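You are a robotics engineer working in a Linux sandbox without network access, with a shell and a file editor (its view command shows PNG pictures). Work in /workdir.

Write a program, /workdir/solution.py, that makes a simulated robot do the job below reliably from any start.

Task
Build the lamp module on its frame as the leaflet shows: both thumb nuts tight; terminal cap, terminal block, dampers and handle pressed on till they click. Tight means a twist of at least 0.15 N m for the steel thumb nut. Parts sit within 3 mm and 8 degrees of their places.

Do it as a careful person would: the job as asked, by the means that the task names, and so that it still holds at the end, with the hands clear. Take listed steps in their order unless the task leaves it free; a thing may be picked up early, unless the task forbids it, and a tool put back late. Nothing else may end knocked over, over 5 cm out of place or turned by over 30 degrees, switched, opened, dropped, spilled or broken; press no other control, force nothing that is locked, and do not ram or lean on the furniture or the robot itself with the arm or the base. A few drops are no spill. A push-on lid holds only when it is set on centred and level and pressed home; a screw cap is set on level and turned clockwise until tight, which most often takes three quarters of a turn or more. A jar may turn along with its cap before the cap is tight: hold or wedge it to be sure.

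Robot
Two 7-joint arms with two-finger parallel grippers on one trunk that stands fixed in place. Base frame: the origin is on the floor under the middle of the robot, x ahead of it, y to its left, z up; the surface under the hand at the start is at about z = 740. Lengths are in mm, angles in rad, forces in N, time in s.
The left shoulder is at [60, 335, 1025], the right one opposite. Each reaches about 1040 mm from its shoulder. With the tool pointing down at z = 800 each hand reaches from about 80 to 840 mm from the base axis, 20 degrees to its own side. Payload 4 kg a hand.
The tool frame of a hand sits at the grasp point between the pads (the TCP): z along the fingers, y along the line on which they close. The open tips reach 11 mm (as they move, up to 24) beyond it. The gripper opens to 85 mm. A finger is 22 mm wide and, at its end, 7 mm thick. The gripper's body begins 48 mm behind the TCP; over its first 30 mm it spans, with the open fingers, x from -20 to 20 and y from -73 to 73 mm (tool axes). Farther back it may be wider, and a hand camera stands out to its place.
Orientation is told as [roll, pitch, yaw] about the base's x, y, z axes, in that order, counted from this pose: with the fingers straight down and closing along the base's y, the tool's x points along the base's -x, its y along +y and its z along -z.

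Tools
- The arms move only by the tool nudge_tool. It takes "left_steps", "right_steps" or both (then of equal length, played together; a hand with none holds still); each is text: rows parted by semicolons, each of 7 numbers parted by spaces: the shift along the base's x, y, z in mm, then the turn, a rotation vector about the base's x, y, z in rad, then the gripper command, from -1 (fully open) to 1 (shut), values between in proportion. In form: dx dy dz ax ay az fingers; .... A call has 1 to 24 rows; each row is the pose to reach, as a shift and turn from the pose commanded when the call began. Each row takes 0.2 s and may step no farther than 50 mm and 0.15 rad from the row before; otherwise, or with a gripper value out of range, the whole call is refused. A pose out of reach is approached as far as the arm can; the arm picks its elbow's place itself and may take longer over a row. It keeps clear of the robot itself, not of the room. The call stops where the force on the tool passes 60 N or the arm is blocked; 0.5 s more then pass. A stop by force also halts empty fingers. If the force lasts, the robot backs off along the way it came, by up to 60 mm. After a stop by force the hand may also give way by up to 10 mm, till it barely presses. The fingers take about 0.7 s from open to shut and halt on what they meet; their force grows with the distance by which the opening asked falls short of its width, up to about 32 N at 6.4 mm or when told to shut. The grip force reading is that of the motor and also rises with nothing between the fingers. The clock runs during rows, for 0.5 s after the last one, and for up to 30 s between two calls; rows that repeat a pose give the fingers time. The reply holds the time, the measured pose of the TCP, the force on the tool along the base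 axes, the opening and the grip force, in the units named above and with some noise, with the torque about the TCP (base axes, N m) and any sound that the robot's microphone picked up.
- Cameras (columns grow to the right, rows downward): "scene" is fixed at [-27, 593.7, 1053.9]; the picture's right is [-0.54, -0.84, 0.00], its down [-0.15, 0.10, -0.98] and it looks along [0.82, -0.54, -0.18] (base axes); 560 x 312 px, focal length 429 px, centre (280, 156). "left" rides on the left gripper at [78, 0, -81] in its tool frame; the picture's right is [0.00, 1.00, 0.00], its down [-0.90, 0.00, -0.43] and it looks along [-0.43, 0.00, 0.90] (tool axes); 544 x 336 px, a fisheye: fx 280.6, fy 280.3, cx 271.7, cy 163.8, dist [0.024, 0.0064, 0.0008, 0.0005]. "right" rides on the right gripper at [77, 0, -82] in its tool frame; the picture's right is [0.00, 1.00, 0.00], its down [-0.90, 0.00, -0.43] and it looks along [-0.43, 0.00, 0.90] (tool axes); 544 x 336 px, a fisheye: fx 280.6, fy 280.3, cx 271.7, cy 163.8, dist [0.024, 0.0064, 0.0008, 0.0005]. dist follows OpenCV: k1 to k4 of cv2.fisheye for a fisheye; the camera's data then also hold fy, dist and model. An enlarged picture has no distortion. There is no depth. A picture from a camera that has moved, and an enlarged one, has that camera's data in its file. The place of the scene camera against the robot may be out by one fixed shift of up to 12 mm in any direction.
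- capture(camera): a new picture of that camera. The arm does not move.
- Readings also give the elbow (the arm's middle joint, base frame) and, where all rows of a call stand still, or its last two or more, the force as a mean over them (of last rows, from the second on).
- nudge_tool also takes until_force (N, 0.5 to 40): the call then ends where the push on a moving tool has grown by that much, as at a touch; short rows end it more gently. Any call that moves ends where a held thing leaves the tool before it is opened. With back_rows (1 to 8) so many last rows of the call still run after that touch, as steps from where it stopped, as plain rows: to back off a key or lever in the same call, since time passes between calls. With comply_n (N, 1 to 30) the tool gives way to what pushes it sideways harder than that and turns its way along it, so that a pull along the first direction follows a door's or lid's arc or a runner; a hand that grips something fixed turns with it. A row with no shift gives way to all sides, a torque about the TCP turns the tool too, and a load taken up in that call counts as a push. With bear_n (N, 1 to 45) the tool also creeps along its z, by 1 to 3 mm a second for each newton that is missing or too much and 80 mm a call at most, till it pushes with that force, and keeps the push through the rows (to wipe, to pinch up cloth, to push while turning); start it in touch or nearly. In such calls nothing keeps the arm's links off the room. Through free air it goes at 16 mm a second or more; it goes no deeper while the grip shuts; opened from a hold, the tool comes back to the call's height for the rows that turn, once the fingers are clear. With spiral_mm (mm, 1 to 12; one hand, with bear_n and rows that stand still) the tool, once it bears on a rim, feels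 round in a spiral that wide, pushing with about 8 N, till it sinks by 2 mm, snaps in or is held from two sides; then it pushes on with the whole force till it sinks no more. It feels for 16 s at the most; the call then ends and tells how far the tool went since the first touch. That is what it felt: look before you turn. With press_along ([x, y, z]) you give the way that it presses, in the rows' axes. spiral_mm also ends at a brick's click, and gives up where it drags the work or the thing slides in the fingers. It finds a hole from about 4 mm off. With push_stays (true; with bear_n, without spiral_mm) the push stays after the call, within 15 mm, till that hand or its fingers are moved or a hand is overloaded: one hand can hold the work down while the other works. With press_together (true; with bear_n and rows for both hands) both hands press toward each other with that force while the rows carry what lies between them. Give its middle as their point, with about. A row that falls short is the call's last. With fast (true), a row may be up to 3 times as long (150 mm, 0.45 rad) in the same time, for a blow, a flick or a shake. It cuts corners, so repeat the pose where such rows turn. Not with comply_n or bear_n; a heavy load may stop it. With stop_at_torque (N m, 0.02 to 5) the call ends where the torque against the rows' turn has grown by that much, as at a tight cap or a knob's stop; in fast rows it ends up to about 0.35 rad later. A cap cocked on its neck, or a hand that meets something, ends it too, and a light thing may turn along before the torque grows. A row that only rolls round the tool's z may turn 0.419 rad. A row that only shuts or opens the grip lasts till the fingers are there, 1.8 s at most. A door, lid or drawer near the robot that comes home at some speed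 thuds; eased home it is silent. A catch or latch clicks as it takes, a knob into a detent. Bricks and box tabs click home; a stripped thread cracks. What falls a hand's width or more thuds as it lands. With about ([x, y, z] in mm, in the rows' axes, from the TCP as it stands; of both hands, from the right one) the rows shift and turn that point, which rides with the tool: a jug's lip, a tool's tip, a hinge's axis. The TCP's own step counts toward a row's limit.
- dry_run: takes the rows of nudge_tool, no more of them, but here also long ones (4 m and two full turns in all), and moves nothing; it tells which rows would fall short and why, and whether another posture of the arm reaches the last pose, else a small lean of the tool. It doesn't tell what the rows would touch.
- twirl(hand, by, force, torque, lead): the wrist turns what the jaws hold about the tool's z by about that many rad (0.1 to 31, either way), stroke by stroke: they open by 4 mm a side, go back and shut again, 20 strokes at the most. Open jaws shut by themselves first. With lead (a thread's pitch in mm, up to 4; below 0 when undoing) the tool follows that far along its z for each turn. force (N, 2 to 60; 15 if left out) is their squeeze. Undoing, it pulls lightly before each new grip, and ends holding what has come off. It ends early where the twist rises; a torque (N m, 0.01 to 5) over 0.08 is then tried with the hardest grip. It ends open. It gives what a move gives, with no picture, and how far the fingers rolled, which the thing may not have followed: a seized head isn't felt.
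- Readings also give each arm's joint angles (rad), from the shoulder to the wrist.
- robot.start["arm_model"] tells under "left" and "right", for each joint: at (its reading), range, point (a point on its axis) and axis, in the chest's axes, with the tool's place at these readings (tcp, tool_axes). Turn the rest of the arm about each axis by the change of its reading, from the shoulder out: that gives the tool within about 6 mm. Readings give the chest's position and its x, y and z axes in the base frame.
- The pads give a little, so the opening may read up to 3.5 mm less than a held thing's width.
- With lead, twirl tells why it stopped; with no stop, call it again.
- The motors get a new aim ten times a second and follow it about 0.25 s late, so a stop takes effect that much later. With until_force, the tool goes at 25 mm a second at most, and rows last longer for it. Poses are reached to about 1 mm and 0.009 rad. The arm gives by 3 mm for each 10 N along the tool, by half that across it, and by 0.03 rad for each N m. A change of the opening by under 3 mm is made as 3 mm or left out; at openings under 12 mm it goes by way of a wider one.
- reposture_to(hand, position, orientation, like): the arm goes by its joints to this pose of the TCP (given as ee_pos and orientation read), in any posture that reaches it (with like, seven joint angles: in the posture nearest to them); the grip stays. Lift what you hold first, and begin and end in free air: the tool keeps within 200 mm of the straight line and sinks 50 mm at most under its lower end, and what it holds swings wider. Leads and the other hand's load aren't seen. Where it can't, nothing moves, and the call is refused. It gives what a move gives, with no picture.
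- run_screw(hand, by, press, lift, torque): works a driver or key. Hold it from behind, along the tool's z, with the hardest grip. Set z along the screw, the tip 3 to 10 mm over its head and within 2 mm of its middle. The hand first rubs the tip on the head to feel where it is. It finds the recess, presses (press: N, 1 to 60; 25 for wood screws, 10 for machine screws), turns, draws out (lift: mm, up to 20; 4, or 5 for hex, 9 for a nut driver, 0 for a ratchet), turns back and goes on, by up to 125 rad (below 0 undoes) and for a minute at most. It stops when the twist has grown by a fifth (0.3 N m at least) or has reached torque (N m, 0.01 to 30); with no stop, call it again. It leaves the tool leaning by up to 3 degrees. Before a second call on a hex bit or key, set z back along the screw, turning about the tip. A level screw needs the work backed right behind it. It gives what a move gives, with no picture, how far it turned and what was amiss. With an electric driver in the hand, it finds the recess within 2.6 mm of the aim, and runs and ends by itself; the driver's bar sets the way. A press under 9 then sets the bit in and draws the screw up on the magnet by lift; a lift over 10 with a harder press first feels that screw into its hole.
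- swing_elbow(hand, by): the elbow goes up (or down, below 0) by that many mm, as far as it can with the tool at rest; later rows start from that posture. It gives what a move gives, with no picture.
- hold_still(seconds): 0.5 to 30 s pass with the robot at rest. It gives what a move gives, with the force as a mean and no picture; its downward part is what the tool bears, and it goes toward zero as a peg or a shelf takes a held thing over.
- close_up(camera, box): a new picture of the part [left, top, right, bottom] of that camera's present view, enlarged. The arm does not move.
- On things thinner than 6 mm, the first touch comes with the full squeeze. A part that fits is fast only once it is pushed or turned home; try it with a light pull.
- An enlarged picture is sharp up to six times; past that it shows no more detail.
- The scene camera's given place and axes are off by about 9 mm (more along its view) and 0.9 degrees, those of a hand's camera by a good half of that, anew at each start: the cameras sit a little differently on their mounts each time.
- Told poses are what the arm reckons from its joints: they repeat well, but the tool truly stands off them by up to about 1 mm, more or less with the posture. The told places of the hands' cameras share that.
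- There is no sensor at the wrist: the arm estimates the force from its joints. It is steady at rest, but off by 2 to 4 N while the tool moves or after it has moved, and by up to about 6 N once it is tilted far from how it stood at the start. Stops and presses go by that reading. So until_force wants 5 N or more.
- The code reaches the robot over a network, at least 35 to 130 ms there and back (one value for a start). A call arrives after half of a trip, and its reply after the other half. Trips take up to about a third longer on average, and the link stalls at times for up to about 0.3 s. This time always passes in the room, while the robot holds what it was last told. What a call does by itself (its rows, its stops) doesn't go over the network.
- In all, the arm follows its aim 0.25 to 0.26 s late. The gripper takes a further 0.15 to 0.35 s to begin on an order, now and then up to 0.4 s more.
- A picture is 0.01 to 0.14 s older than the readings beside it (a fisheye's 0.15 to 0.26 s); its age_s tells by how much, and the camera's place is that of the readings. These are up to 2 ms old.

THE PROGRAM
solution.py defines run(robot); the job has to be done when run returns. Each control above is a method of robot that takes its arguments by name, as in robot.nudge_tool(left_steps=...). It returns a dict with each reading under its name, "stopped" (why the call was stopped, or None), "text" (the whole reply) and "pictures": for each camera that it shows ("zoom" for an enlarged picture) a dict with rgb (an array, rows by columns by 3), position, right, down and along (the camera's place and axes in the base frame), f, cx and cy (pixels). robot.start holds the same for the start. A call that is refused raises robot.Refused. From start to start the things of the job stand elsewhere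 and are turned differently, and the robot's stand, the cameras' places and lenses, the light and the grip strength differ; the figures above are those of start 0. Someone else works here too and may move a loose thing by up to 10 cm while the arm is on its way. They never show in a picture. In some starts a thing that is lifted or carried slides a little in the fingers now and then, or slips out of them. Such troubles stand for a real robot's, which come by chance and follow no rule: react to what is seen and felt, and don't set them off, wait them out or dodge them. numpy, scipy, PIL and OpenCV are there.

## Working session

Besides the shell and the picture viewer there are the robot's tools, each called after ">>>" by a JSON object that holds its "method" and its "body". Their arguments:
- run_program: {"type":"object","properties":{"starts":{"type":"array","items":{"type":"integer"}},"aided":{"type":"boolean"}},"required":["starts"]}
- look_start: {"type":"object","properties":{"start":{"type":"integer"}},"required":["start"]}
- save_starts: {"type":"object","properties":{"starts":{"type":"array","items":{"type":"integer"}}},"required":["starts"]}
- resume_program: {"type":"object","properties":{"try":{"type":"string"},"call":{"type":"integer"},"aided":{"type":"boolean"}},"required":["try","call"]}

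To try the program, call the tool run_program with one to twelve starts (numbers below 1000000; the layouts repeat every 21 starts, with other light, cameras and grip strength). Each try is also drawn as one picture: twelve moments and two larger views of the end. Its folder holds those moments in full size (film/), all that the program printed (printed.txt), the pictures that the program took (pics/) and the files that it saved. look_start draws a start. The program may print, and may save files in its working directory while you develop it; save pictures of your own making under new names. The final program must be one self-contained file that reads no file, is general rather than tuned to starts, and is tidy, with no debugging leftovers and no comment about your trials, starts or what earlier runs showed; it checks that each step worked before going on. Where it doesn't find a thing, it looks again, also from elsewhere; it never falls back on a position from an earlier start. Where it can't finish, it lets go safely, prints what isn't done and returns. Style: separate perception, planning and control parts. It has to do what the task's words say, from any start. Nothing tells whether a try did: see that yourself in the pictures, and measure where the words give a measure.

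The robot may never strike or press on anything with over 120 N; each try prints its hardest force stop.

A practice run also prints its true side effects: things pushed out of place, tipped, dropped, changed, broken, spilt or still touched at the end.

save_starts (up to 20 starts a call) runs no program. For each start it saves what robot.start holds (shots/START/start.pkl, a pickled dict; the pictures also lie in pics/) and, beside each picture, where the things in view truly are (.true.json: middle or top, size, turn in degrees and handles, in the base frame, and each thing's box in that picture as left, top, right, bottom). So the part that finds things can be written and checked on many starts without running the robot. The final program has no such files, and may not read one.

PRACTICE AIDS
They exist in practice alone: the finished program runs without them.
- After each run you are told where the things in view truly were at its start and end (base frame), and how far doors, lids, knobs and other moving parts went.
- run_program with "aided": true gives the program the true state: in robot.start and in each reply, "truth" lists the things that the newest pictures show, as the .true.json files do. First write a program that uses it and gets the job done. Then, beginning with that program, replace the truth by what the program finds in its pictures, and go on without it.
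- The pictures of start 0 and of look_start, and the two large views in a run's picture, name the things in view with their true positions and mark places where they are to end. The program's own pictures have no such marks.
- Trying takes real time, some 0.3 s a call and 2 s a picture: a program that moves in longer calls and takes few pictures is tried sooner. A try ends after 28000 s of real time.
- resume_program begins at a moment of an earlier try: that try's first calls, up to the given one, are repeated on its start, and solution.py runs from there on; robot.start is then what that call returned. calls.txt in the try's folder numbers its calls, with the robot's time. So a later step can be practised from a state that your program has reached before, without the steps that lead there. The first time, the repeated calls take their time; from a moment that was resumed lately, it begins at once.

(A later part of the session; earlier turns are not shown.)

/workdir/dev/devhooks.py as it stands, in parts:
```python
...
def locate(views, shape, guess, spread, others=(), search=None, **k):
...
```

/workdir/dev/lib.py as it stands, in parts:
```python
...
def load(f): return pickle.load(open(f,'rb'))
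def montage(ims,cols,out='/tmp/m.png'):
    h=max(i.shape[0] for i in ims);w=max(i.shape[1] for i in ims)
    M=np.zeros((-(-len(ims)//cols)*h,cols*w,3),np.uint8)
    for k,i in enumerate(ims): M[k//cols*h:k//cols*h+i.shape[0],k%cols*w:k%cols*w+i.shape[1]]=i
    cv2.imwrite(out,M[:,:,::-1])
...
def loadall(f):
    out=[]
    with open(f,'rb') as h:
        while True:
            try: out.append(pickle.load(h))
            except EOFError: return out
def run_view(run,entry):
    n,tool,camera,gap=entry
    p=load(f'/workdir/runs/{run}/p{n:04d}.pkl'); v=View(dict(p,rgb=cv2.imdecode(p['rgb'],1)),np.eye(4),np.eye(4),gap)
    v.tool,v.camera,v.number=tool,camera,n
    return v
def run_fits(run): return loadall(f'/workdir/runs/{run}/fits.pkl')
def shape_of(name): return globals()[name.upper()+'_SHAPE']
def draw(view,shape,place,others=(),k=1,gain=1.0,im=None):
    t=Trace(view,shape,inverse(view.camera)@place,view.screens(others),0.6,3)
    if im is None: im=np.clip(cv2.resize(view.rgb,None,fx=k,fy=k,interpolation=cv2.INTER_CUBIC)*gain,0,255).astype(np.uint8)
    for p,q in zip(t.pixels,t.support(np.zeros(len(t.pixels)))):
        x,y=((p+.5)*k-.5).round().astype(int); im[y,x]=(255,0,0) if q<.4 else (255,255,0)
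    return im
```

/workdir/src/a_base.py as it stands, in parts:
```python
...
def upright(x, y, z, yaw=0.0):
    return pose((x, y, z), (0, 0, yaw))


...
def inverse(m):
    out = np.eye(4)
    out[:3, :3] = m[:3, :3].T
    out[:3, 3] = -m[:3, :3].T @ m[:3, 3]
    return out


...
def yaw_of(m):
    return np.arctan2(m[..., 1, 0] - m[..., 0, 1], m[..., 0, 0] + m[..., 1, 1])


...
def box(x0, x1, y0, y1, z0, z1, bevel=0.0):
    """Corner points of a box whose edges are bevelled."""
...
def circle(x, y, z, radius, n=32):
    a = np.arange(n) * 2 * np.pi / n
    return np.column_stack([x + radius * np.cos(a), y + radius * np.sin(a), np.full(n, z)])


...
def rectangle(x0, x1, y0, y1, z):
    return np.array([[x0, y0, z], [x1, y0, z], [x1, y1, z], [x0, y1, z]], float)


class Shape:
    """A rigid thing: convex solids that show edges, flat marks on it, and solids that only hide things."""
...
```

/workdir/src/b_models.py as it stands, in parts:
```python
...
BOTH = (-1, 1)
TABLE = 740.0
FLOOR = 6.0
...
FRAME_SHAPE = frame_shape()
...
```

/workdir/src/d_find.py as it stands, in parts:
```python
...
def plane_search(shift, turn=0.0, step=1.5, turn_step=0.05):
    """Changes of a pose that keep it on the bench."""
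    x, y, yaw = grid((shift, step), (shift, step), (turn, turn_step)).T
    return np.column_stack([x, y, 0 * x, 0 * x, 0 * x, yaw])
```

View /tmp/m.png

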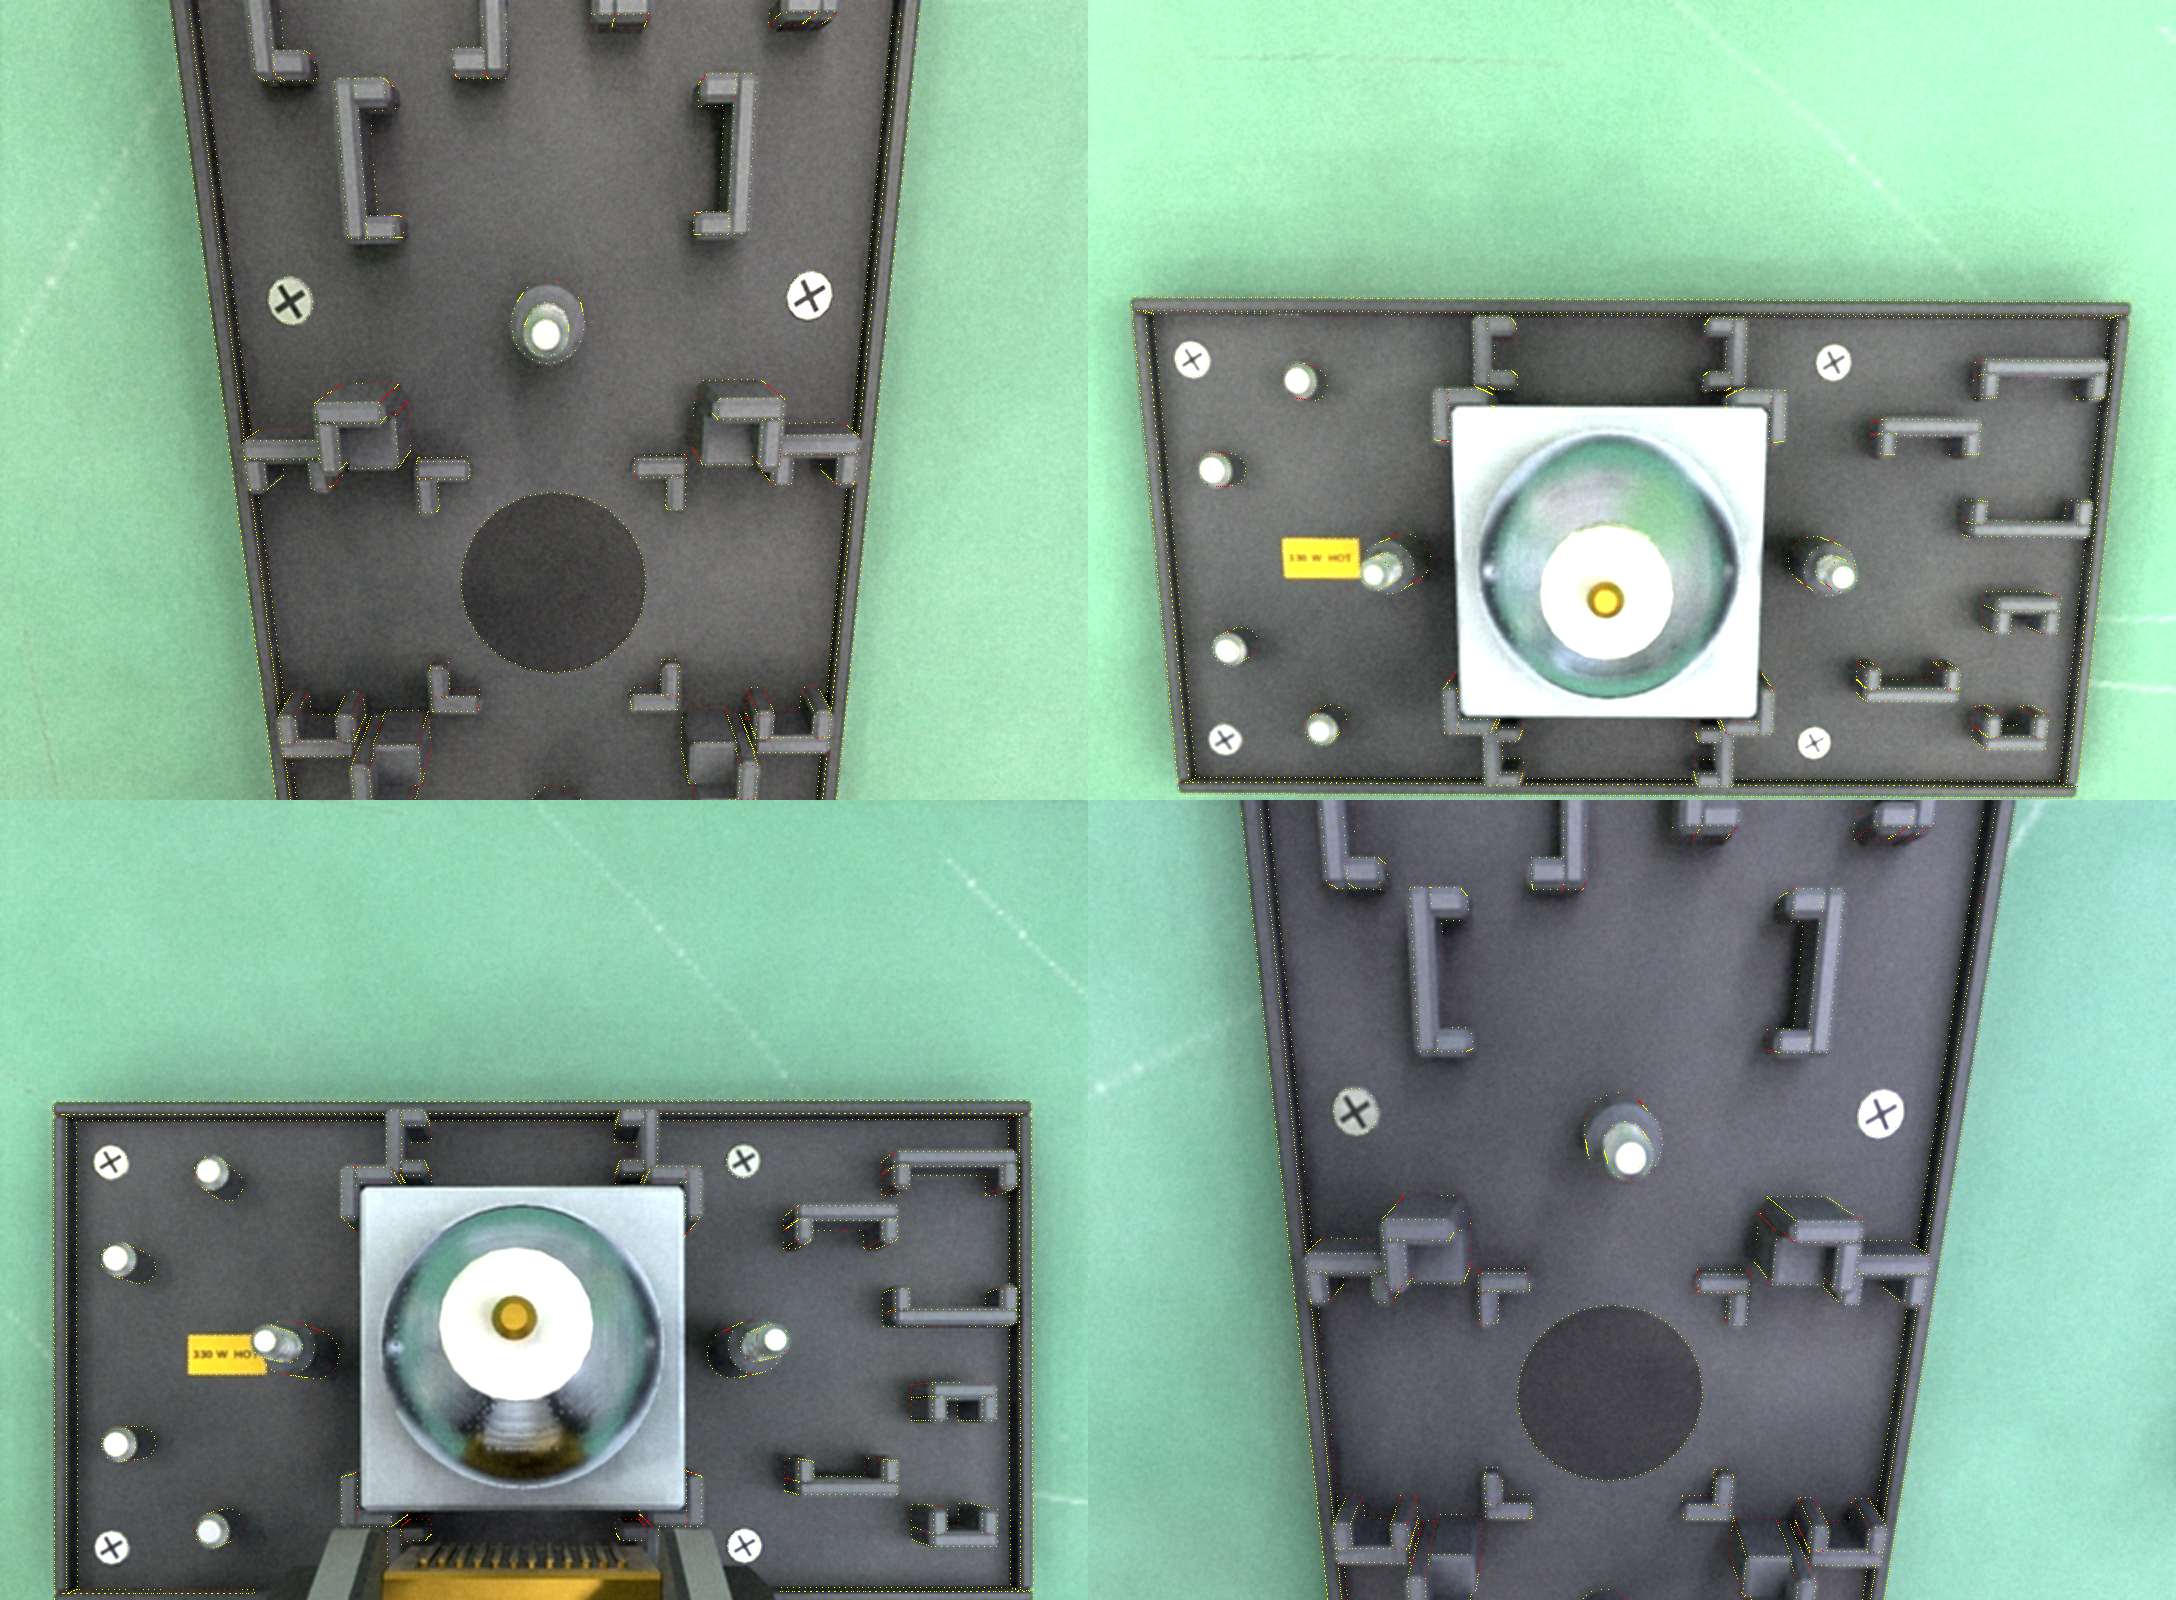

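```bash
cd /workdir; cat > dev/g4.py <<'E'
exec(open('/workdir/dev/lib.py').read())
from multiprocessing import Pool
def variant(guides,base,bv,creases=True,rimb=0):
    rt=9.5 if not rimb else 10
    rim=[box(-84, 91, s * 42.5, s * 45, FLOOR, rt,rimb) for s in BOTH]+[box(x, x + 2.5, -42.5, 42.5, FLOOR, rt,rimb) for x in (-84, 88.5)]
    solids=rim+FRAME_SHAPE.bodies[4:12]; hidden=[]
    marks = [circle(x, s * 35, FLOOR + 0.15, 2.94, 20) for x in (-75, 40) for s in BOTH]
    marks += [rectangle(-61.1, -46.9, -3.55, 3.55, FLOOR + 0.05), circle(0, 0, FLOOR + 0.05, 13.93)]
    G=[box(b[:,0].min(),b[:,0].max(),b[:,1].min(),b[:,1].max(),b[:,2].min(),b[:,2].max()+(.5 if bv else -.3),bv) for b in FRAME_SHAPE.bodies[13:]]
    (solids if guides else hidden).extend(G)
    if base: solids.append(box(-84,91,-45,45,0,FLOOR-.05,.8))
    else: hidden.append(box(-84,91,-45,45,0,FLOOR-.2))
    return Shape(solids,marks,hidden,creases)
VAR={'old':FRAME_SHAPE,'guides':variant(1,0,0),'base':variant(0,1,0),'both':variant(1,1,0),'bev':variant(1,1,.6,True,.6),'bevsil':variant(1,1,.6,False,.6)}
SEG={'015_start0':(67,243),'015_start3':(67,257),'015_start18':(109,242),'015_start15':(67,226)}
def job(a):
    name,run=a; R=[];t=time.process_time(); rng=np.random.default_rng(0)
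    F=[f for f in run_fits(run) if f['shape']=='frame' and SEG[run][0]<=f['views'][0][0]<=SEG[run][1]]
    ref=upright(*np.median([f['place'][:3,3] for f in F],0)[:2],TABLE,np.median([yaw_of(f['place']) for f in F]))
    for f in F:
        v=run_view(run,f['views'][0]); g=ref@upright(*rng.uniform(-2,2,2),0,rng.uniform(-.02,.02))
        p,s=locate([v],VAR[name],g,[5,5,.3,.003,.003,.05],[(shape_of(n),q) for n,q in f['others']],search=plane_search(4.5,.04,1.5,.02))
        d=inverse(ref)@p; R.append((v.number,*d[:2,3],d[2,3],yaw_of(d)*100,s))
    return np.array(R),(time.process_time()-t)/len(F)
if __name__=='__main__':
    jobs=[(n,r) for n in VAR for r in SEG]
    with Pool(8) as P: out=P.map(job,jobs)
    for (n,r),(R,t) in zip(jobs,out):
        d=R[:,1:5]-np.median(R[:,1:5],0)
        print(n,r,'rms',np.sqrt((d**2).mean(0)).round(2),'max',abs(d).max(0).round(2),'s %.2f min %.2f t %.2f'%(R[:,5].mean(),R[:,5].min(),t), 'worst',int(R[abs(d[:,[0,1,3]]).max(1).argmax(),0]))
E
nproc; OMP_NUM_THREADS=1 OPENBLAS_NUM_THREADS=1 python3 dev/g4.py
```

```text
2
old 015_start0 rms [0.18 0.46 0.18 0.42] max [0.48 1.38 0.42 1.49] s 0.78 min 0.66 t 0.09 worst 182
old 015_start3 rms [0.38 0.59 0.12 0.84] max [0.91 1.37 0.23 1.98] s 0.75 min 0.62 t 0.09 worst 190
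old 015_start18 rms [0.4  0.4  0.12 0.72] max [0.8  0.87 0.28 1.54] s 0.74 min 0.63 t 0.09 worst 187
old 015_start15 rms [0.49 0.5  0.14 0.34] max [0.87 1.13 0.33 0.77] s 0.77 min 0.65 t 0.09 worst 174
guides 015_start0 rms [0.17 0.31 0.18 0.16] max [0.39 0.89 0.41 0.45] s 0.70 min 0.62 t 0.12 worst 177
guides 015_start3 rms [0.19 0.18 0.16 0.08] max [0.38 0.39 0.35 0.23] s 0.69 min 0.61 t 0.11 worst 154
guides 015_start18 rms [0.31 0.32 0.12 0.62] max [0.62 0.63 0.31 1.4 ] s 0.67 min 0.57 t 0.11 worst 187
guides 015_start15 rms [0.45 0.36 0.15 0.28] max [0.9  1.09 0.29 0.57] s 0.69 min 0.61 t 0.11 worst 174
base 015_start0 rms [0.15 0.27 0.18 0.21] max [0.29 0.93 0.42 0.57] s 0.78 min 0.60 t 0.09 worst 177
base 015_start3 rms [0.33 0.39 0.14 0.56] max [0.79 0.86 0.29 1.34] s 0.75 min 0.61 t 0.09 worst 182
base 015_start18 rms [0.37 0.28 0.11 0.54] max [0.75 0.55 0.28 1.17] s 0.73 min 0.61 t 0.09 worst 187
base 015_start15 rms [0.46 0.37 0.14 0.27] max [0.88 0.83 0.28 0.67] s 0.76 min 0.61 t 0.09 worst 145
both 015_start0 rms [0.17 0.31 0.17 0.16] max [0.38 0.83 0.4  0.53] s 0.70 min 0.62 t 0.12 worst 177
both 015_start3 rms [0.21 0.26 0.14 0.26] max [0.41 0.62 0.35 1.08] s 0.68 min 0.60 t 0.12 worst 190
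both 015_start18 rms [0.28 0.24 0.13 0.38] max [0.64 0.53 0.28 1.16] s 0.67 min 0.58 t 0.11 worst 187
both 015_start15 rms [0.43 0.29 0.15 0.29] max [0.91 0.78 0.28 0.56] s 0.69 min 0.60 t 0.12 worst 145
bev 015_start0 rms [0.18 0.3  0.2  0.1 ] max [0.39 0.81 0.43 0.21] s 0.64 min 0.58 t 0.15 worst 177
bev 015_start3 rms [0.2  0.24 0.18 0.26] max [0.52 0.49 0.42 0.67] s 0.63 min 0.56 t 0.15 worst 174
bev 015_start18 rms [0.3  0.22 0.19 0.24] max [0.65 0.43 0.41 0.77] s 0.62 min 0.57 t 0.14 worst 187
bev 015_start15 rms [0.45 0.4  0.16 0.47] max [0.87 1.3  0.35 1.74] s 0.64 min 0.58 t 0.14 worst 213
bevsil 015_start0 rms [0.18 0.26 0.19 0.15] max [0.37 0.78 0.37 0.37] s 0.69 min 0.64 t 0.11 worst 177
bevsil 015_start3 rms [0.18 0.26 0.15 0.46] max [0.39 0.5  0.36 1.22] s 0.67 min 0.61 t 0.10 worst 190
bevsil 015_start18 rms [0.28 0.24 0.11 0.39] max [0.6  0.5  0.24 1.  ] s 0.67 min 0.60 t 0.10 worst 187
bevsil 015_start15 rms [0.68 0.27 0.14 0.27] max [2.23 0.76 0.29 0.52] s 0.68 min 0.63 t 0.10 worst 218
```

```bash
cd /workdir; cat > dev/g5.py <<'E'
src=open('/workdir/dev/g4.py').read(); exec(src[:src.index("def job")])
rng=np.random.default_rng(0)
for run,ns in (('015_start18',(171,187)),('015_start3',(190,)),('015_start0',(177,182)),('015_start15',(174,))):
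    F=[f for f in run_fits(run) if f['shape']=='frame' and SEG[run][0]<=f['views'][0][0]<=SEG[run][1]]
    ref=upright(*np.median([f['place'][:3,3] for f in F],0)[:2],TABLE,np.median([yaw_of(f['place']) for f in F]))
    for f in F:
        if f['views'][0][0] not in ns: continue
        v=run_view(run,f['views'][0])
        for name in ('base','both','bev'):
            R=[]
            for k in range(9):
                g=ref@upright(0,(k//3-1)*.8,0,(k%3-1)*.012)
                p,s=locate([v],VAR[name],g,[5,5,.3,.003,.003,.05],[(shape_of(n),q) for n,q in f['others']])
                d=inverse(ref)@p; R.append((round(s,3),*d[:3,3].round(1),round(yaw_of(d)*100,1)))
            R.sort(reverse=True); print(run,v.number,name,*['%.3f(%.1f %.1f %.1f %.1f)'%r for r in R[::2]])
montage([draw(v,VAR['both'],p,[(shape_of(n),q) for n,q in f['others']],3,1.8)[300:1200]],1)
E
python3 dev/g5.py
```

```text
015_start18 171 base 0.619(0.3 0.2 -0.2 1.0) 0.615(0.3 0.2 -0.2 1.1) 0.615(0.3 0.2 -0.2 1.0) 0.612(0.3 0.2 -0.2 1.1) 0.583(-0.1 -0.4 -0.2 -0.2)
015_start18 171 both 0.606(-0.1 -0.4 -0.2 -0.1) 0.602(-0.1 -0.3 -0.2 -0.1) 0.599(-0.1 -0.4 -0.2 -0.1) 0.573(0.2 0.1 -0.2 1.0) 0.570(0.1 0.1 -0.2 1.0)
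015_start18 171 bev 0.603(-0.1 -0.6 -0.3 -0.1) 0.600(-0.1 -0.5 -0.3 -0.1) 0.592(-0.1 -0.5 -0.3 -0.1) 0.566(-0.0 -0.1 -0.3 0.6) 0.561(-0.0 -0.1 -0.3 0.7)
015_start18 187 base 0.624(-0.1 0.5 -0.1 1.1) 0.623(-0.0 0.5 -0.1 1.2) 0.623(-0.1 0.5 -0.1 1.2) 0.616(-0.0 0.5 -0.1 1.2) 0.597(-0.6 -0.6 -0.2 -0.9)
015_start18 187 both 0.632(-0.4 -0.0 -0.1 -0.1) 0.626(-0.4 -0.0 -0.1 -0.0) 0.624(-0.4 -0.0 -0.1 -0.0) 0.593(-0.2 0.3 -0.1 0.9) 0.585(-0.2 0.3 -0.1 1.0)
015_start18 187 bev 0.620(-0.4 -0.1 -0.2 -0.1) 0.616(-0.4 -0.1 -0.2 -0.1) 0.615(-0.4 -0.1 -0.2 -0.1) 0.593(-0.3 0.0 -0.2 0.3) 0.584(-0.2 0.3 -0.1 0.7)
015_start3 190 base 0.622(0.7 0.8 -0.3 1.4) 0.605(0.7 0.9 -0.3 1.3) 0.600(0.7 0.9 -0.3 1.4) 0.585(0.4 -0.1 -0.5 0.2) 0.549(-0.0 -1.3 -0.3 -1.3)
015_start3 190 both 0.614(0.3 0.3 -0.4 0.3) 0.612(0.3 0.3 -0.4 0.3) 0.601(0.3 0.4 -0.4 0.5) 0.599(0.3 0.4 -0.4 0.5) 0.556(0.1 -1.2 -0.3 -1.2)
015_start3 190 bev 0.624(0.2 0.2 -0.5 0.2) 0.622(0.2 0.2 -0.5 0.3) 0.618(0.2 0.2 -0.5 0.3) 0.615(0.3 0.3 -0.5 0.3) 0.589(0.3 0.6 -0.5 0.8)
015_start0 177 base 0.716(-0.0 0.9 -0.4 0.1) 0.704(-0.1 0.9 -0.4 0.1) 0.679(-0.1 0.5 -0.4 -0.5) 0.679(-0.1 0.4 -0.5 -0.5) 0.677(-0.1 0.4 -0.5 -0.4)
015_start0 177 both 0.685(-0.1 0.8 -0.4 0.0) 0.685(-0.1 0.8 -0.4 0.0) 0.681(-0.1 0.8 -0.4 0.0) 0.676(-0.1 0.8 -0.4 0.0) 0.663(-0.1 0.5 -0.5 -0.1)
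015_start0 177 bev 0.633(-0.1 0.8 -0.4 0.0) 0.629(-0.1 0.8 -0.4 -0.0) 0.628(-0.1 0.8 -0.4 -0.0) 0.627(-0.1 0.8 -0.5 -0.0) 0.625(-0.1 0.7 -0.5 -0.1)
015_start0 182 base 0.628(0.3 0.8 -0.4 0.8) 0.621(0.2 0.6 -0.4 0.3) 0.614(0.4 1.1 -0.4 1.1) 0.590(-0.1 -0.3 -0.5 -0.5) 0.582(-0.2 -0.6 -0.5 -0.9)
015_start0 182 both 0.637(-0.0 0.4 -0.5 -0.0) 0.635(-0.0 0.5 -0.4 -0.2) 0.634(-0.0 0.5 -0.4 -0.1) 0.632(-0.0 0.5 -0.5 -0.1) 0.549(-0.2 -0.6 -0.4 -1.1)
015_start0 182 bev 0.621(0.0 0.4 -0.5 -0.0) 0.619(-0.0 0.3 -0.5 0.0) 0.618(-0.0 0.3 -0.5 -0.1) 0.613(0.0 0.4 -0.5 0.0) 0.610(0.0 0.4 -0.5 -0.0)
015_start15 174 base 0.612(0.5 0.5 -0.2 -0.4) 0.611(0.5 0.5 -0.2 -0.4) 0.597(0.7 0.9 -0.1 0.5) 0.594(0.7 0.9 -0.2 0.5) 0.510(0.9 -0.4 -0.2 1.1)
015_start15 174 both 0.604(0.4 0.4 -0.1 -0.6) 0.604(0.4 0.3 -0.1 -0.6) 0.602(0.4 0.4 -0.1 -0.6) 0.596(0.4 0.3 -0.1 -0.5) 0.574(0.7 0.9 -0.2 0.6)
015_start15 174 bev 0.612(0.4 0.2 -0.2 -0.5) 0.611(0.4 0.2 -0.2 -0.4) 0.611(0.4 0.2 -0.2 -0.5) 0.610(0.4 0.2 -0.2 -0.5) 0.556(0.6 0.8 -0.2 0.7)
```

View /tmp/m.png

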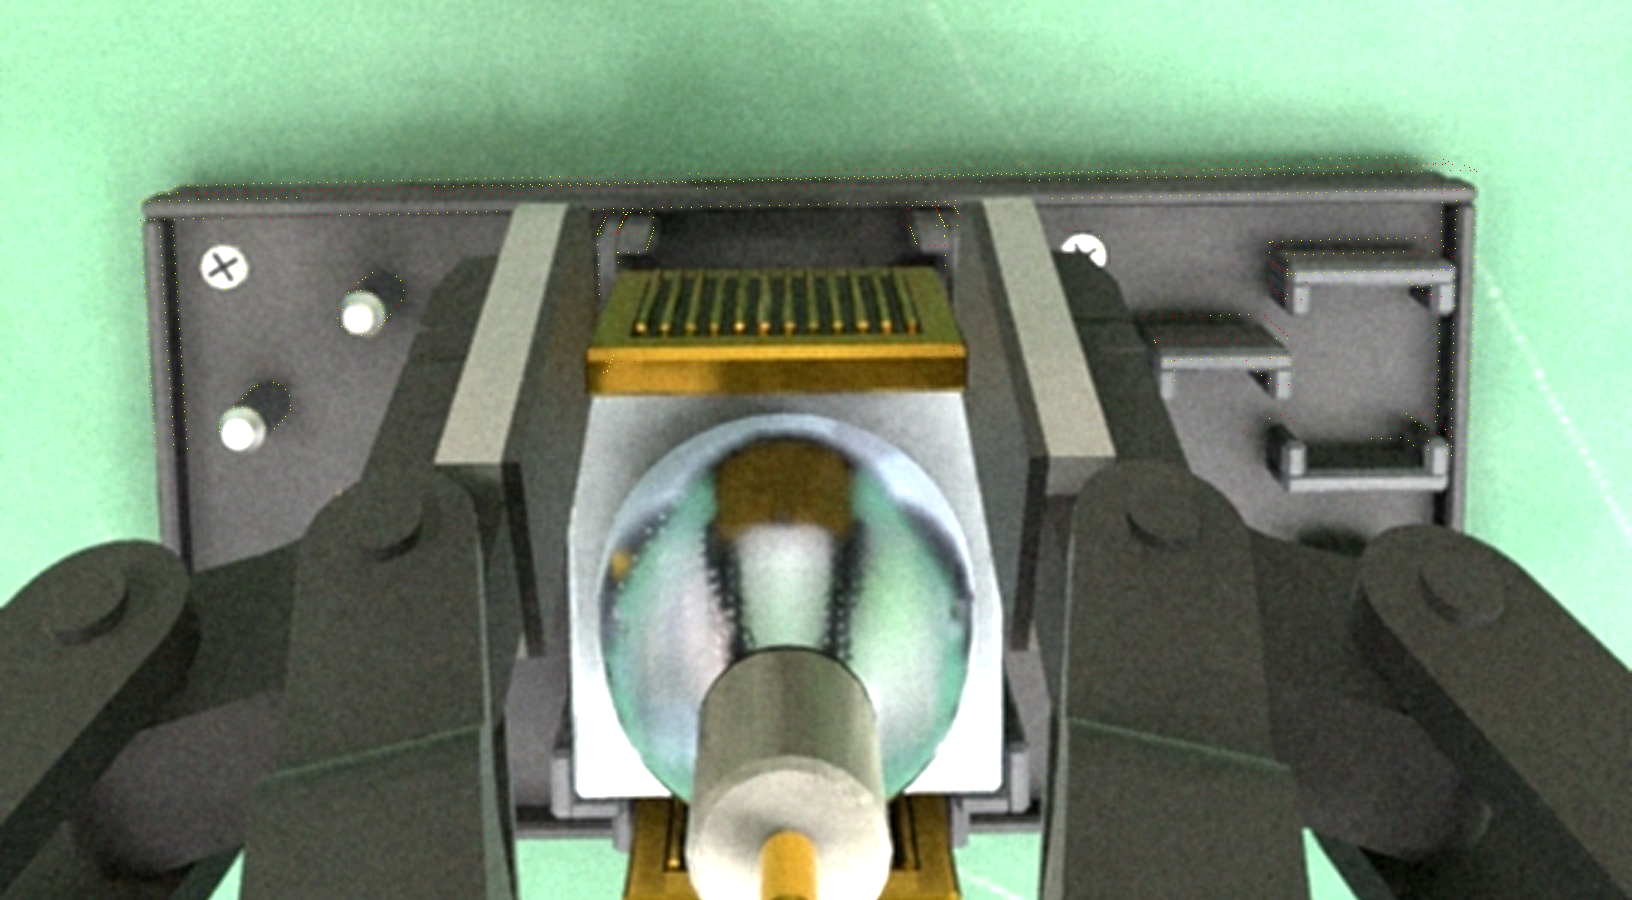

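```bash
cd /workdir; for s in 0 15 18; do echo; grep -A2 "stop_at_torque" runs/015_start$s/all.txt | grep -v "^--" | sed 's/pos=[^y]*//; s/{.stop_at_torque.: 0.3}/SAT/; s/(left hand).*//' | cut -c1-150 | tail -15; done; grep hold_ runs/015_start0/all.txt | sed 's/.*T=//' | cut -d']' -f1 | awk -F, '{s+=$3;q+=$3*$3;n++} END{print n,s/n,sqrt(q/n)}'; grep nudge runs/015_start0/all.txt | sed 's/.*T=//' | cut -d']' -f1 | awk -F, '{s+=$3;q+=$3*$3;n++} END{print n,s/n,sqrt(q/n)}'
```

```text
#353 t=595.3 l nudge SAT yaw=0.686 F=[1.3, 0.9, 3.2] T=[0.09, 0.15, -0.1] gap=21.2 []
#354 t=596.4 l hold_ {'seconds': 0.5} yaw=0.686 F=[1.1, 0.8, 3.2] T=[0.11, 0.13, -0.1] gap=21.2 []
#355 t=598.2 l nudge {} yaw=0.686 F=[-0.4, 0.0, 2.5] T=[0.22, 0.14, -0.11] gap=28.4 []
#360 t=609.0 l nudge SAT yaw=0.682 F=[1.0, -1.7, 1.5] T=[0.28, 0.04, 0.02] gap=22.4 []
#361 t=610.1 l hold_ {'seconds': 0.5} yaw=0.684 F=[1.1, -1.5, 1.4] T=[0.29, 0.03, 0.02] gap=22.4 []
#362 t=612.5 l nudge {} yaw=0.684 F=[-0.6, -1.0, 2.5] T=[0.13, 0.01, -0.05] gap=28.0 []
#367 t=622.6 l nudge SAT yaw=1.066 F=[0.7, 0.3, 1.0] T=[-0.25, 0.09, -0.01] gap=21.2 ['stopped in row 16 
#368 t=623.7 l hold_ {'seconds': 0.5} yaw=1.068 F=[0.2, 0.0, 0.6] T=[-0.22, 0.09, 0.0] gap=21.2 []
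#369 t=624.9 l nudge {} yaw=1.068 F=[-0.3, 0.3, 1.7] T=[-0.15, 0.23, 0.19] gap=28.4 []
#374 t=632.0 l nudge SAT yaw=1.824 F=[0.4, -1.4, 2.7] T=[0.0, 0.09, -0.22] gap=21.2 ['stopped in row 6 
#375 t=633.1 l hold_ {'seconds': 0.5} yaw=1.826 F=[0.5, -1.1, 3.0] T=[-0.05, 0.1, -0.2] gap=21.2 []
#376 t=634.8 l nudge {} yaw=1.826 F=[-0.8, -0.8, 2.8] T=[0.0, 0.06, -0.17] gap=28.4 []
#381 t=640.7 l nudge SAT yaw=1.831 F=[-0.9, -1.5, 1.5] T=[0.15, -0.16, -0.04] gap=21.2 ['stopped in row 6 
#382 t=641.8 l hold_ {'seconds': 0.5} yaw=1.831 F=[-0.3, -1.2, 1.6] T=[0.19, -0.14, -0.02] gap=21.2 []
#383 t=643.1 l nudge {} yaw=1.831 F=[-0.8, -0.7, 2.0] T=[0.24, -0.06, 0.02] gap=28.4 []

#376 t=628.0 l nudge SAT yaw=1.096 F=[-0.6, 0.4, -2.5] T=[-0.25, -0.36, -0.25] gap=21.3 []
#377 t=629.2 l hold_ {'seconds': 0.5} yaw=1.096 F=[-1.4, 1.1, -2.1] T=[-0.26, -0.33, -0.25] gap=21.3 []
#378 t=631.1 l nudge {} yaw=1.096 F=[-0.9, 2.0, -0.4] T=[-0.27, -0.33, -0.35] gap=28.4 []
#383 t=642.7 l nudge SAT yaw=1.274 F=[0.7, -0.2, -0.4] T=[-0.25, -0.14, -0.02] gap=21.9 ['stopped in row 19 
#384 t=643.8 l hold_ {'seconds': 0.5} yaw=1.276 F=[1.0, 0.7, -0.4] T=[-0.21, -0.13, -0.02] gap=21.9 []
#385 t=645.0 l nudge {} yaw=1.276 F=[-0.3, 0.7, -0.5] T=[-0.3, -0.19, -0.03] gap=28.1 []
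#390 t=651.9 l nudge SAT yaw=2.148 F=[3.3, 1.2, 1.8] T=[-0.23, 0.12, -0.08] gap=21.3 ['stopped in row 7 
#391 t=653.0 l hold_ {'seconds': 0.5} yaw=2.152 F=[3.3, 0.7, 1.1] T=[-0.24, 0.14, -0.01] gap=21.3 []
#392 t=654.2 l nudge {} yaw=2.152 F=[1.7, 1.3, 1.0] T=[-0.32, 0.1, 0.03] gap=28.4 []
#397 t=665.0 l nudge SAT yaw=1.094 F=[0.1, 0.7, -1.2] T=[-0.15, -0.37, 0.04] gap=22.7 []
#398 t=666.1 l hold_ {'seconds': 0.5} yaw=1.094 F=[0.2, 0.7, -1.2] T=[-0.17, -0.38, 0.0] gap=22.7 []
#399 t=667.8 l nudge {} yaw=1.094 F=[-0.3, 0.8, -1.7] T=[-0.18, -0.32, -0.11] gap=27.5 []
#404 t=674.4 l nudge SAT yaw=2.311 F=[0.2, -0.2, 0.0] T=[-0.16, -0.3, -0.19] gap=21.3 ['stopped in row 4 
#405 t=675.5 l hold_ {'seconds': 0.5} yaw=2.313 F=[0.9, 0.1, 0.0] T=[-0.16, -0.3, -0.15] gap=21.3 []
#406 t=676.7 l nudge {} yaw=2.313 F=[0.0, 0.2, 0.2] T=[-0.13, -0.2, -0.13] gap=28.4 []

#363 t=594.7 l nudge SAT yaw=0.838 F=[0.5, -2.9, 1.0] T=[0.18, -0.02, 0.14] gap=22.3 []
#364 t=595.8 l hold_ {'seconds': 0.5} yaw=0.838 F=[0.6, -3.0, 1.2] T=[0.2, -0.04, 0.12] gap=22.3 []
#365 t=597.0 l nudge {} yaw=0.838 F=[-0.1, -2.3, 0.9] T=[0.14, 0.02, 0.03] gap=28.3 []
#370 t=609.6 l nudge SAT yaw=0.865 F=[-0.4, -1.9, -0.4] T=[0.02, -0.29, -0.14] gap=21.1 ['stopped in row 20 
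#371 t=610.7 l hold_ {'seconds': 0.5} yaw=0.871 F=[-0.7, -2.0, -0.6] T=[0.03, -0.3, -0.02] gap=21.1 []
#372 t=611.7 l nudge {} yaw=0.871 F=[-1.6, -2.0, -1.6] T=[0.07, -0.28, -0.01] gap=28.3 []
#377 t=618.0 l nudge SAT yaw=2.108 F=[-1.3, -0.6, -0.1] T=[-0.25, 0.02, 0.0] gap=22.3 ['stopped in row 3 
#378 t=619.1 l hold_ {'seconds': 0.5} yaw=2.11 F=[-0.6, -0.1, 0.0] T=[-0.22, -0.02, 0.01] gap=22.3 []
#379 t=620.3 l nudge {} yaw=2.11 F=[-0.9, 0.4, 0.0] T=[-0.22, -0.01, 0.0] gap=28.3 []
#384 t=624.4 l nudge SAT yaw=2.131 F=[-1.1, -1.2, 0.7] T=[-0.04, -0.25, 0.04] gap=21.6 ['stopped in row 3 
#385 t=625.5 l hold_ {'seconds': 0.5} yaw=2.133 F=[-0.7, -1.0, 0.7] T=[0.0, -0.25, 0.06] gap=21.6 []
#386 t=626.6 l nudge {} yaw=2.133 F=[-1.4, -1.1, 0.2] T=[-0.02, -0.22, 0.1] gap=28.3 []
141 0.0102837 0.0792652
348 0.00643678 0.0958087
```

```bash
cd /workdir; sed -n '/MOUNT #490/,$p' runs/015_start3/log.txt | cut -c1-220 | head -30; python3 - <<'E'
exec(open('/workdir/dev/lib.py').read())
T=loadall('/workdir/runs/015_start3/truths.pkl')
print(len(T), T[5][1] if not isinstance(T[5][1],dict) else list(T[5][1].items())[0])
E
```

```text
MOUNT #490 t=746 thumb nut (-38.00 0.00 28.30 | 0.000 0.000 0.000)
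  GRIP #490 t=746 thumb nut(629.43 374.87 740.00 | -0.000 0.000 0.000) plan[left w22.6 tip[ 0.   0.  19.5] lean0.00 c1.1]
      fit@494 nut (627.06 373.64 740.02 | 0.000 0.000 1.571) d=[-2.37 -1.23  0.03] turn=[-0.  0.  0.] s=0.07
!! TROUBLE #494 in grip: the thumb nut is not where it was
SURVEY #497 t=760
    seen frame 676,59; holder 767,-237; card 780,-290; duct 771,-254; damper 545,-120; cap 795,149; damper 590,5; handle 628,-258; block 658,-76 missing ['thumb nut']
    seen frame 676,59; holder 767,-237; duct 771,-254; card 779,-290; damper 591,5; damper 546,-121; cap 795,149; handle 628,-259; block 658,-76 missing ['thumb nut']
survey -> (thumb nut)
MOUNT #577 t=842 thumb nut (-38.00 0.00 28.30 | 0.000 0.000 0.000)
!! TROUBLE #577 in mount: no thumb nut is seen within reach
SURVEY #579 t=847
    seen frame 677,59; holder 767,-237; duct 771,-254; card 780,-290; damper 546,-121; damper 590,5; cap 795,149; handle 628,-258; block 658,-76 missing ['thumb nut']
    seen frame 677,59; holder 767,-237; duct 771,-255; card 779,-290; damper 546,-121; damper 590,5; cap 795,149; handle 628,-258; block 658,-76 missing ['thumb nut']
survey -> (thumb nut)
659 [{'name': 'lamp frame', 'centre': [682.0, 59.0, 759.0], 'size': [175.0, 90.0, 38.0], 'yaw': -102.0, 'tilt': 0, 'foot_top_z': [740.0, 778.0]}, {'name': 'front glass', 'centre': [625.0, 231.0, 745.0], 'size': [32.0, 32.0, 10.0], 'yaw': -62.0, 'tilt': 0, 'foot_top_z': [740.0, 750.0]}, {'name': 'vent screen', 'centre': [754.0, -183.0, 762.0], 'size': [40.0, 5.0, 28.0], 'yaw': 13.0, 'tilt': 0, 'foot_top_z': [748.0, 776.0]}, {'name': 'vent screen', 'centre': [762.0, -217.0, 762.0], 'size': [40.0, 5.0, 28.0], 'yaw': 13.0, 'tilt': 0, 'foot_top_z': [748.0, 776.0]}, {'name': 'reflector lamp', 'centre': [690.0, 198.0, 768.0], 'size': [52.0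, 52.0, 56.0], 'yaw': -92.0, 'tilt': 0, 'foot_top_z': [740.0, 796.0]}, {'name': 'clamp plate', 'centre': [713.0, 362.0, 747.0], 'size': [92.0, 58.0, 14.0], 'yaw': -61.0, 'tilt': 0, 'foot_top_z': [740.0, 754.0]}, {'name': 'air duct', 'centre': [771.0, -254.0, 764.0], 'size': [44.0, 11.0, 32.0], 'yaw': 13.0, 'tilt': 0, 'foot_top_z': [748.0, 780.0]}, {'name': 'hour counter card', 'centre': [779.0, -290.0, 762.0], 'size': [22.0, 5.0, 28.0], 'yaw': 13.0, 'tilt': 0, 'foot_top_z': [748.0, 776.0]}, {'name': 'steel thumb nut', 'centre': [533.0, 266.0, 755.0], 'size': [23.0, 23.0, 30.0], 'yaw': -69.0, 'tilt': 0, 'foot_top_z': [740.0, 770.0]}, {'name': 'blue damper', 'centre': [590.0, 6.0, 748.0], 'size': [15.0, 15.0, 16.0], 'yaw': -70.0, 'tilt': 0, 'foot_top_z': [740.0, 756.0]}, {'name': 'steel thumb nut', 'centre': [629.0, 375.0, 755.0], 'size': [23.0, 23.0, 30.0], 'yaw': -74.0, 'tilt': 0, 'foot_top_z': [740.0, 770.0]}, {'name': 'blue damper', 'centre': [545.0, -120.0, 748.0], 'size': [15.0, 15.0, 16.0], 'yaw': -66.0, 'tilt': 0, 'foot_top_z': [740.0, 756.0]}, {'name': 'terminal cap', 'centre': [795.0, 149.0, 748.0], 'size': [16.0, 16.0, 16.0], 'yaw': -104.0, 'tilt': 0, 'foot_top_z': [740.0, 756.0]}, {'name': 'terminal block', 'centre': [657.0, -76.0, 752.0], 'size': [15.0, 24.0, 24.0], 'yaw': -109.0, 'tilt': 0, 'foot_top_z': [740.0, 764.0]}, {'name': 'lamp handle', 'centre': [628.0, -258.0, 759.0], 'size': [12.0, 46.0, 39.0], 'yaw': -122.0, 'tilt': 0, 'foot_top_z': [740.0, 779.0]}, {'name': 'slotted parts holder', 'centre': [766.0, -236.0, 748.0], 'size': [144.0, 70.0, 17.0], 'yaw': -77.0, 'tilt': 0, 'foot_top_z': [740.0, 757.0]}]
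```

```bash
cd /workdir; python3 - <<'E'
exec(open('/workdir/dev/lib.py').read())
T=loadall('/workdir/runs/015_start3/truths.pkl')
last=None
for n,t in T:
    s=[(x['centre'],x['tilt'],x['yaw']) for x in t if 'nut' in x['name'] and x['centre'][1]>300]
    if s and s!=last: print(n,s); last=s
E
awk -F'[# ]' '$2>=478 && $2<=498' runs/015_start3/all.txt | cut -c1-150; r=runs/015_start3; python3 - <<'E'
exec(open('/workdir/dev/lib.py').read())
import os
ims=[cv2.imdecode(load(f'/workdir/runs/015_start3/p{n:04d}.pkl')['rgb'],1) for n in range(484,530) if os.path.exists(f'/workdir/runs/015_start3/p{n:04d}.pkl')]
print(len(ims)); montage([ims[k] for k in (0,1,2,3,-3,-2,-1)],4)
E
```

```text
1 [([629.0, 375.0, 755.0], 0, -74.0)]
492 [([565.0, 419.0, 762.0], 121, 100.0)]
493 [([559.0, 435.0, 750.0], 80, -104.0)]
#479 t=737.9 l nudge {} pos=[777.8, 431.8, 968.2] yaw=3.141 F=[-1.9, 2.5, 0.6] T=[-0.42, -0.13, 0.28] gap=64.4 []
#480 t=738.9 l hold_ {'seconds': 0.5} pos=[777.8, 431.5, 968.2] yaw=3.14 F=[-1.8, 2.6, 0.7] T=[-0.42, -0.12, 0.29] gap=64.4 []
#482 t=740.1 l nudge {} pos=[692.4, 431.6, 977.1] yaw=3.141 F=[-1.3, 0.7, 1.2] T=[-0.21, -0.07, 0.06] gap=64.4 []
#483 t=741.2 l hold_ {'seconds': 0.5} pos=[692.4, 431.7, 976.8] yaw=3.139 F=[-1.1, 0.8, 0.7] T=[-0.29, -0.08, 0.16] gap=64.4 []
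#485 t=742.6 l nudge {} pos=[581.1, 431.6, 976.4] yaw=-3.133 F=[1.1, 2.4, -0.2] T=[-0.51, 0.43, 0.12] gap=64.4 []
#486 t=743.7 l hold_ {'seconds': 0.5} pos=[581.4, 431.5, 976.1] yaw=-3.133 F=[1.1, 2.3, -0.2] T=[-0.5, 0.42, 0.13] gap=64.4 []
#488 t=745.1 l nudge {} pos=[472.2, 431.4, 977.3] yaw=3.142 F=[-1.3, 1.4, -0.6] T=[-0.21, -0.08, 0.03] gap=64.4 []
#489 t=746.1 l hold_ {'seconds': 0.5} pos=[472.2, 431.5, 977.3] yaw=3.142 F=[-1.3, 1.4, -0.7] T=[-0.21, -0.07, 0.04] gap=64.4 []
#491 t=750.8 l nudge {} pos=[472.2, 431.4, 977.3] yaw=3.142 F=[-1.2, 1.4, -0.7] T=[-0.21, -0.07, 0.03] gap=32.4 []
#492 t=755.5 l nudge {} pos=[629.2, 374.5, 822.9] yaw=1.567 F=[-0.8, 2.3, 0.7] T=[-0.55, 0.09, 0.17] gap=32.4 []
#493 t=756.6 l hold_ {'seconds': 0.5} pos=[629.3, 374.6, 823.4] yaw=1.567 F=[-0.7, 2.4, 0.7] T=[-0.56, 0.1, 0.17] gap=32.4 []
#495 t=757.7 l nudge {} pos=[629.3, 374.6, 823.4] yaw=1.567 F=[-0.7, 2.3, 0.7] T=[-0.56, 0.1, 0.17] gap=40.4 []
#496 t=758.8 l nudge {} pos=[629.6, 375.0, 875.4] yaw=1.567 F=[1.0, 2.5, 1.3] T=[-0.63, 0.14, 0.19] gap=40.4 []
#497 t=760.0 r nudge {} pos=[470.0, -429.9, 930.0] yaw=-2.749 F=[-0.9, 0.7, -0.8] T=[-0.07, -0.17, -0.1] gap=72.0 []
#498 t=762.9 l nudge {} pos=[469.5, 430.1, 930.0] yaw=2.745 F=[0.2, 1.1, -1.6] T=[-0.26, 0.26, 0.31] gap=40.4 []
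13
```

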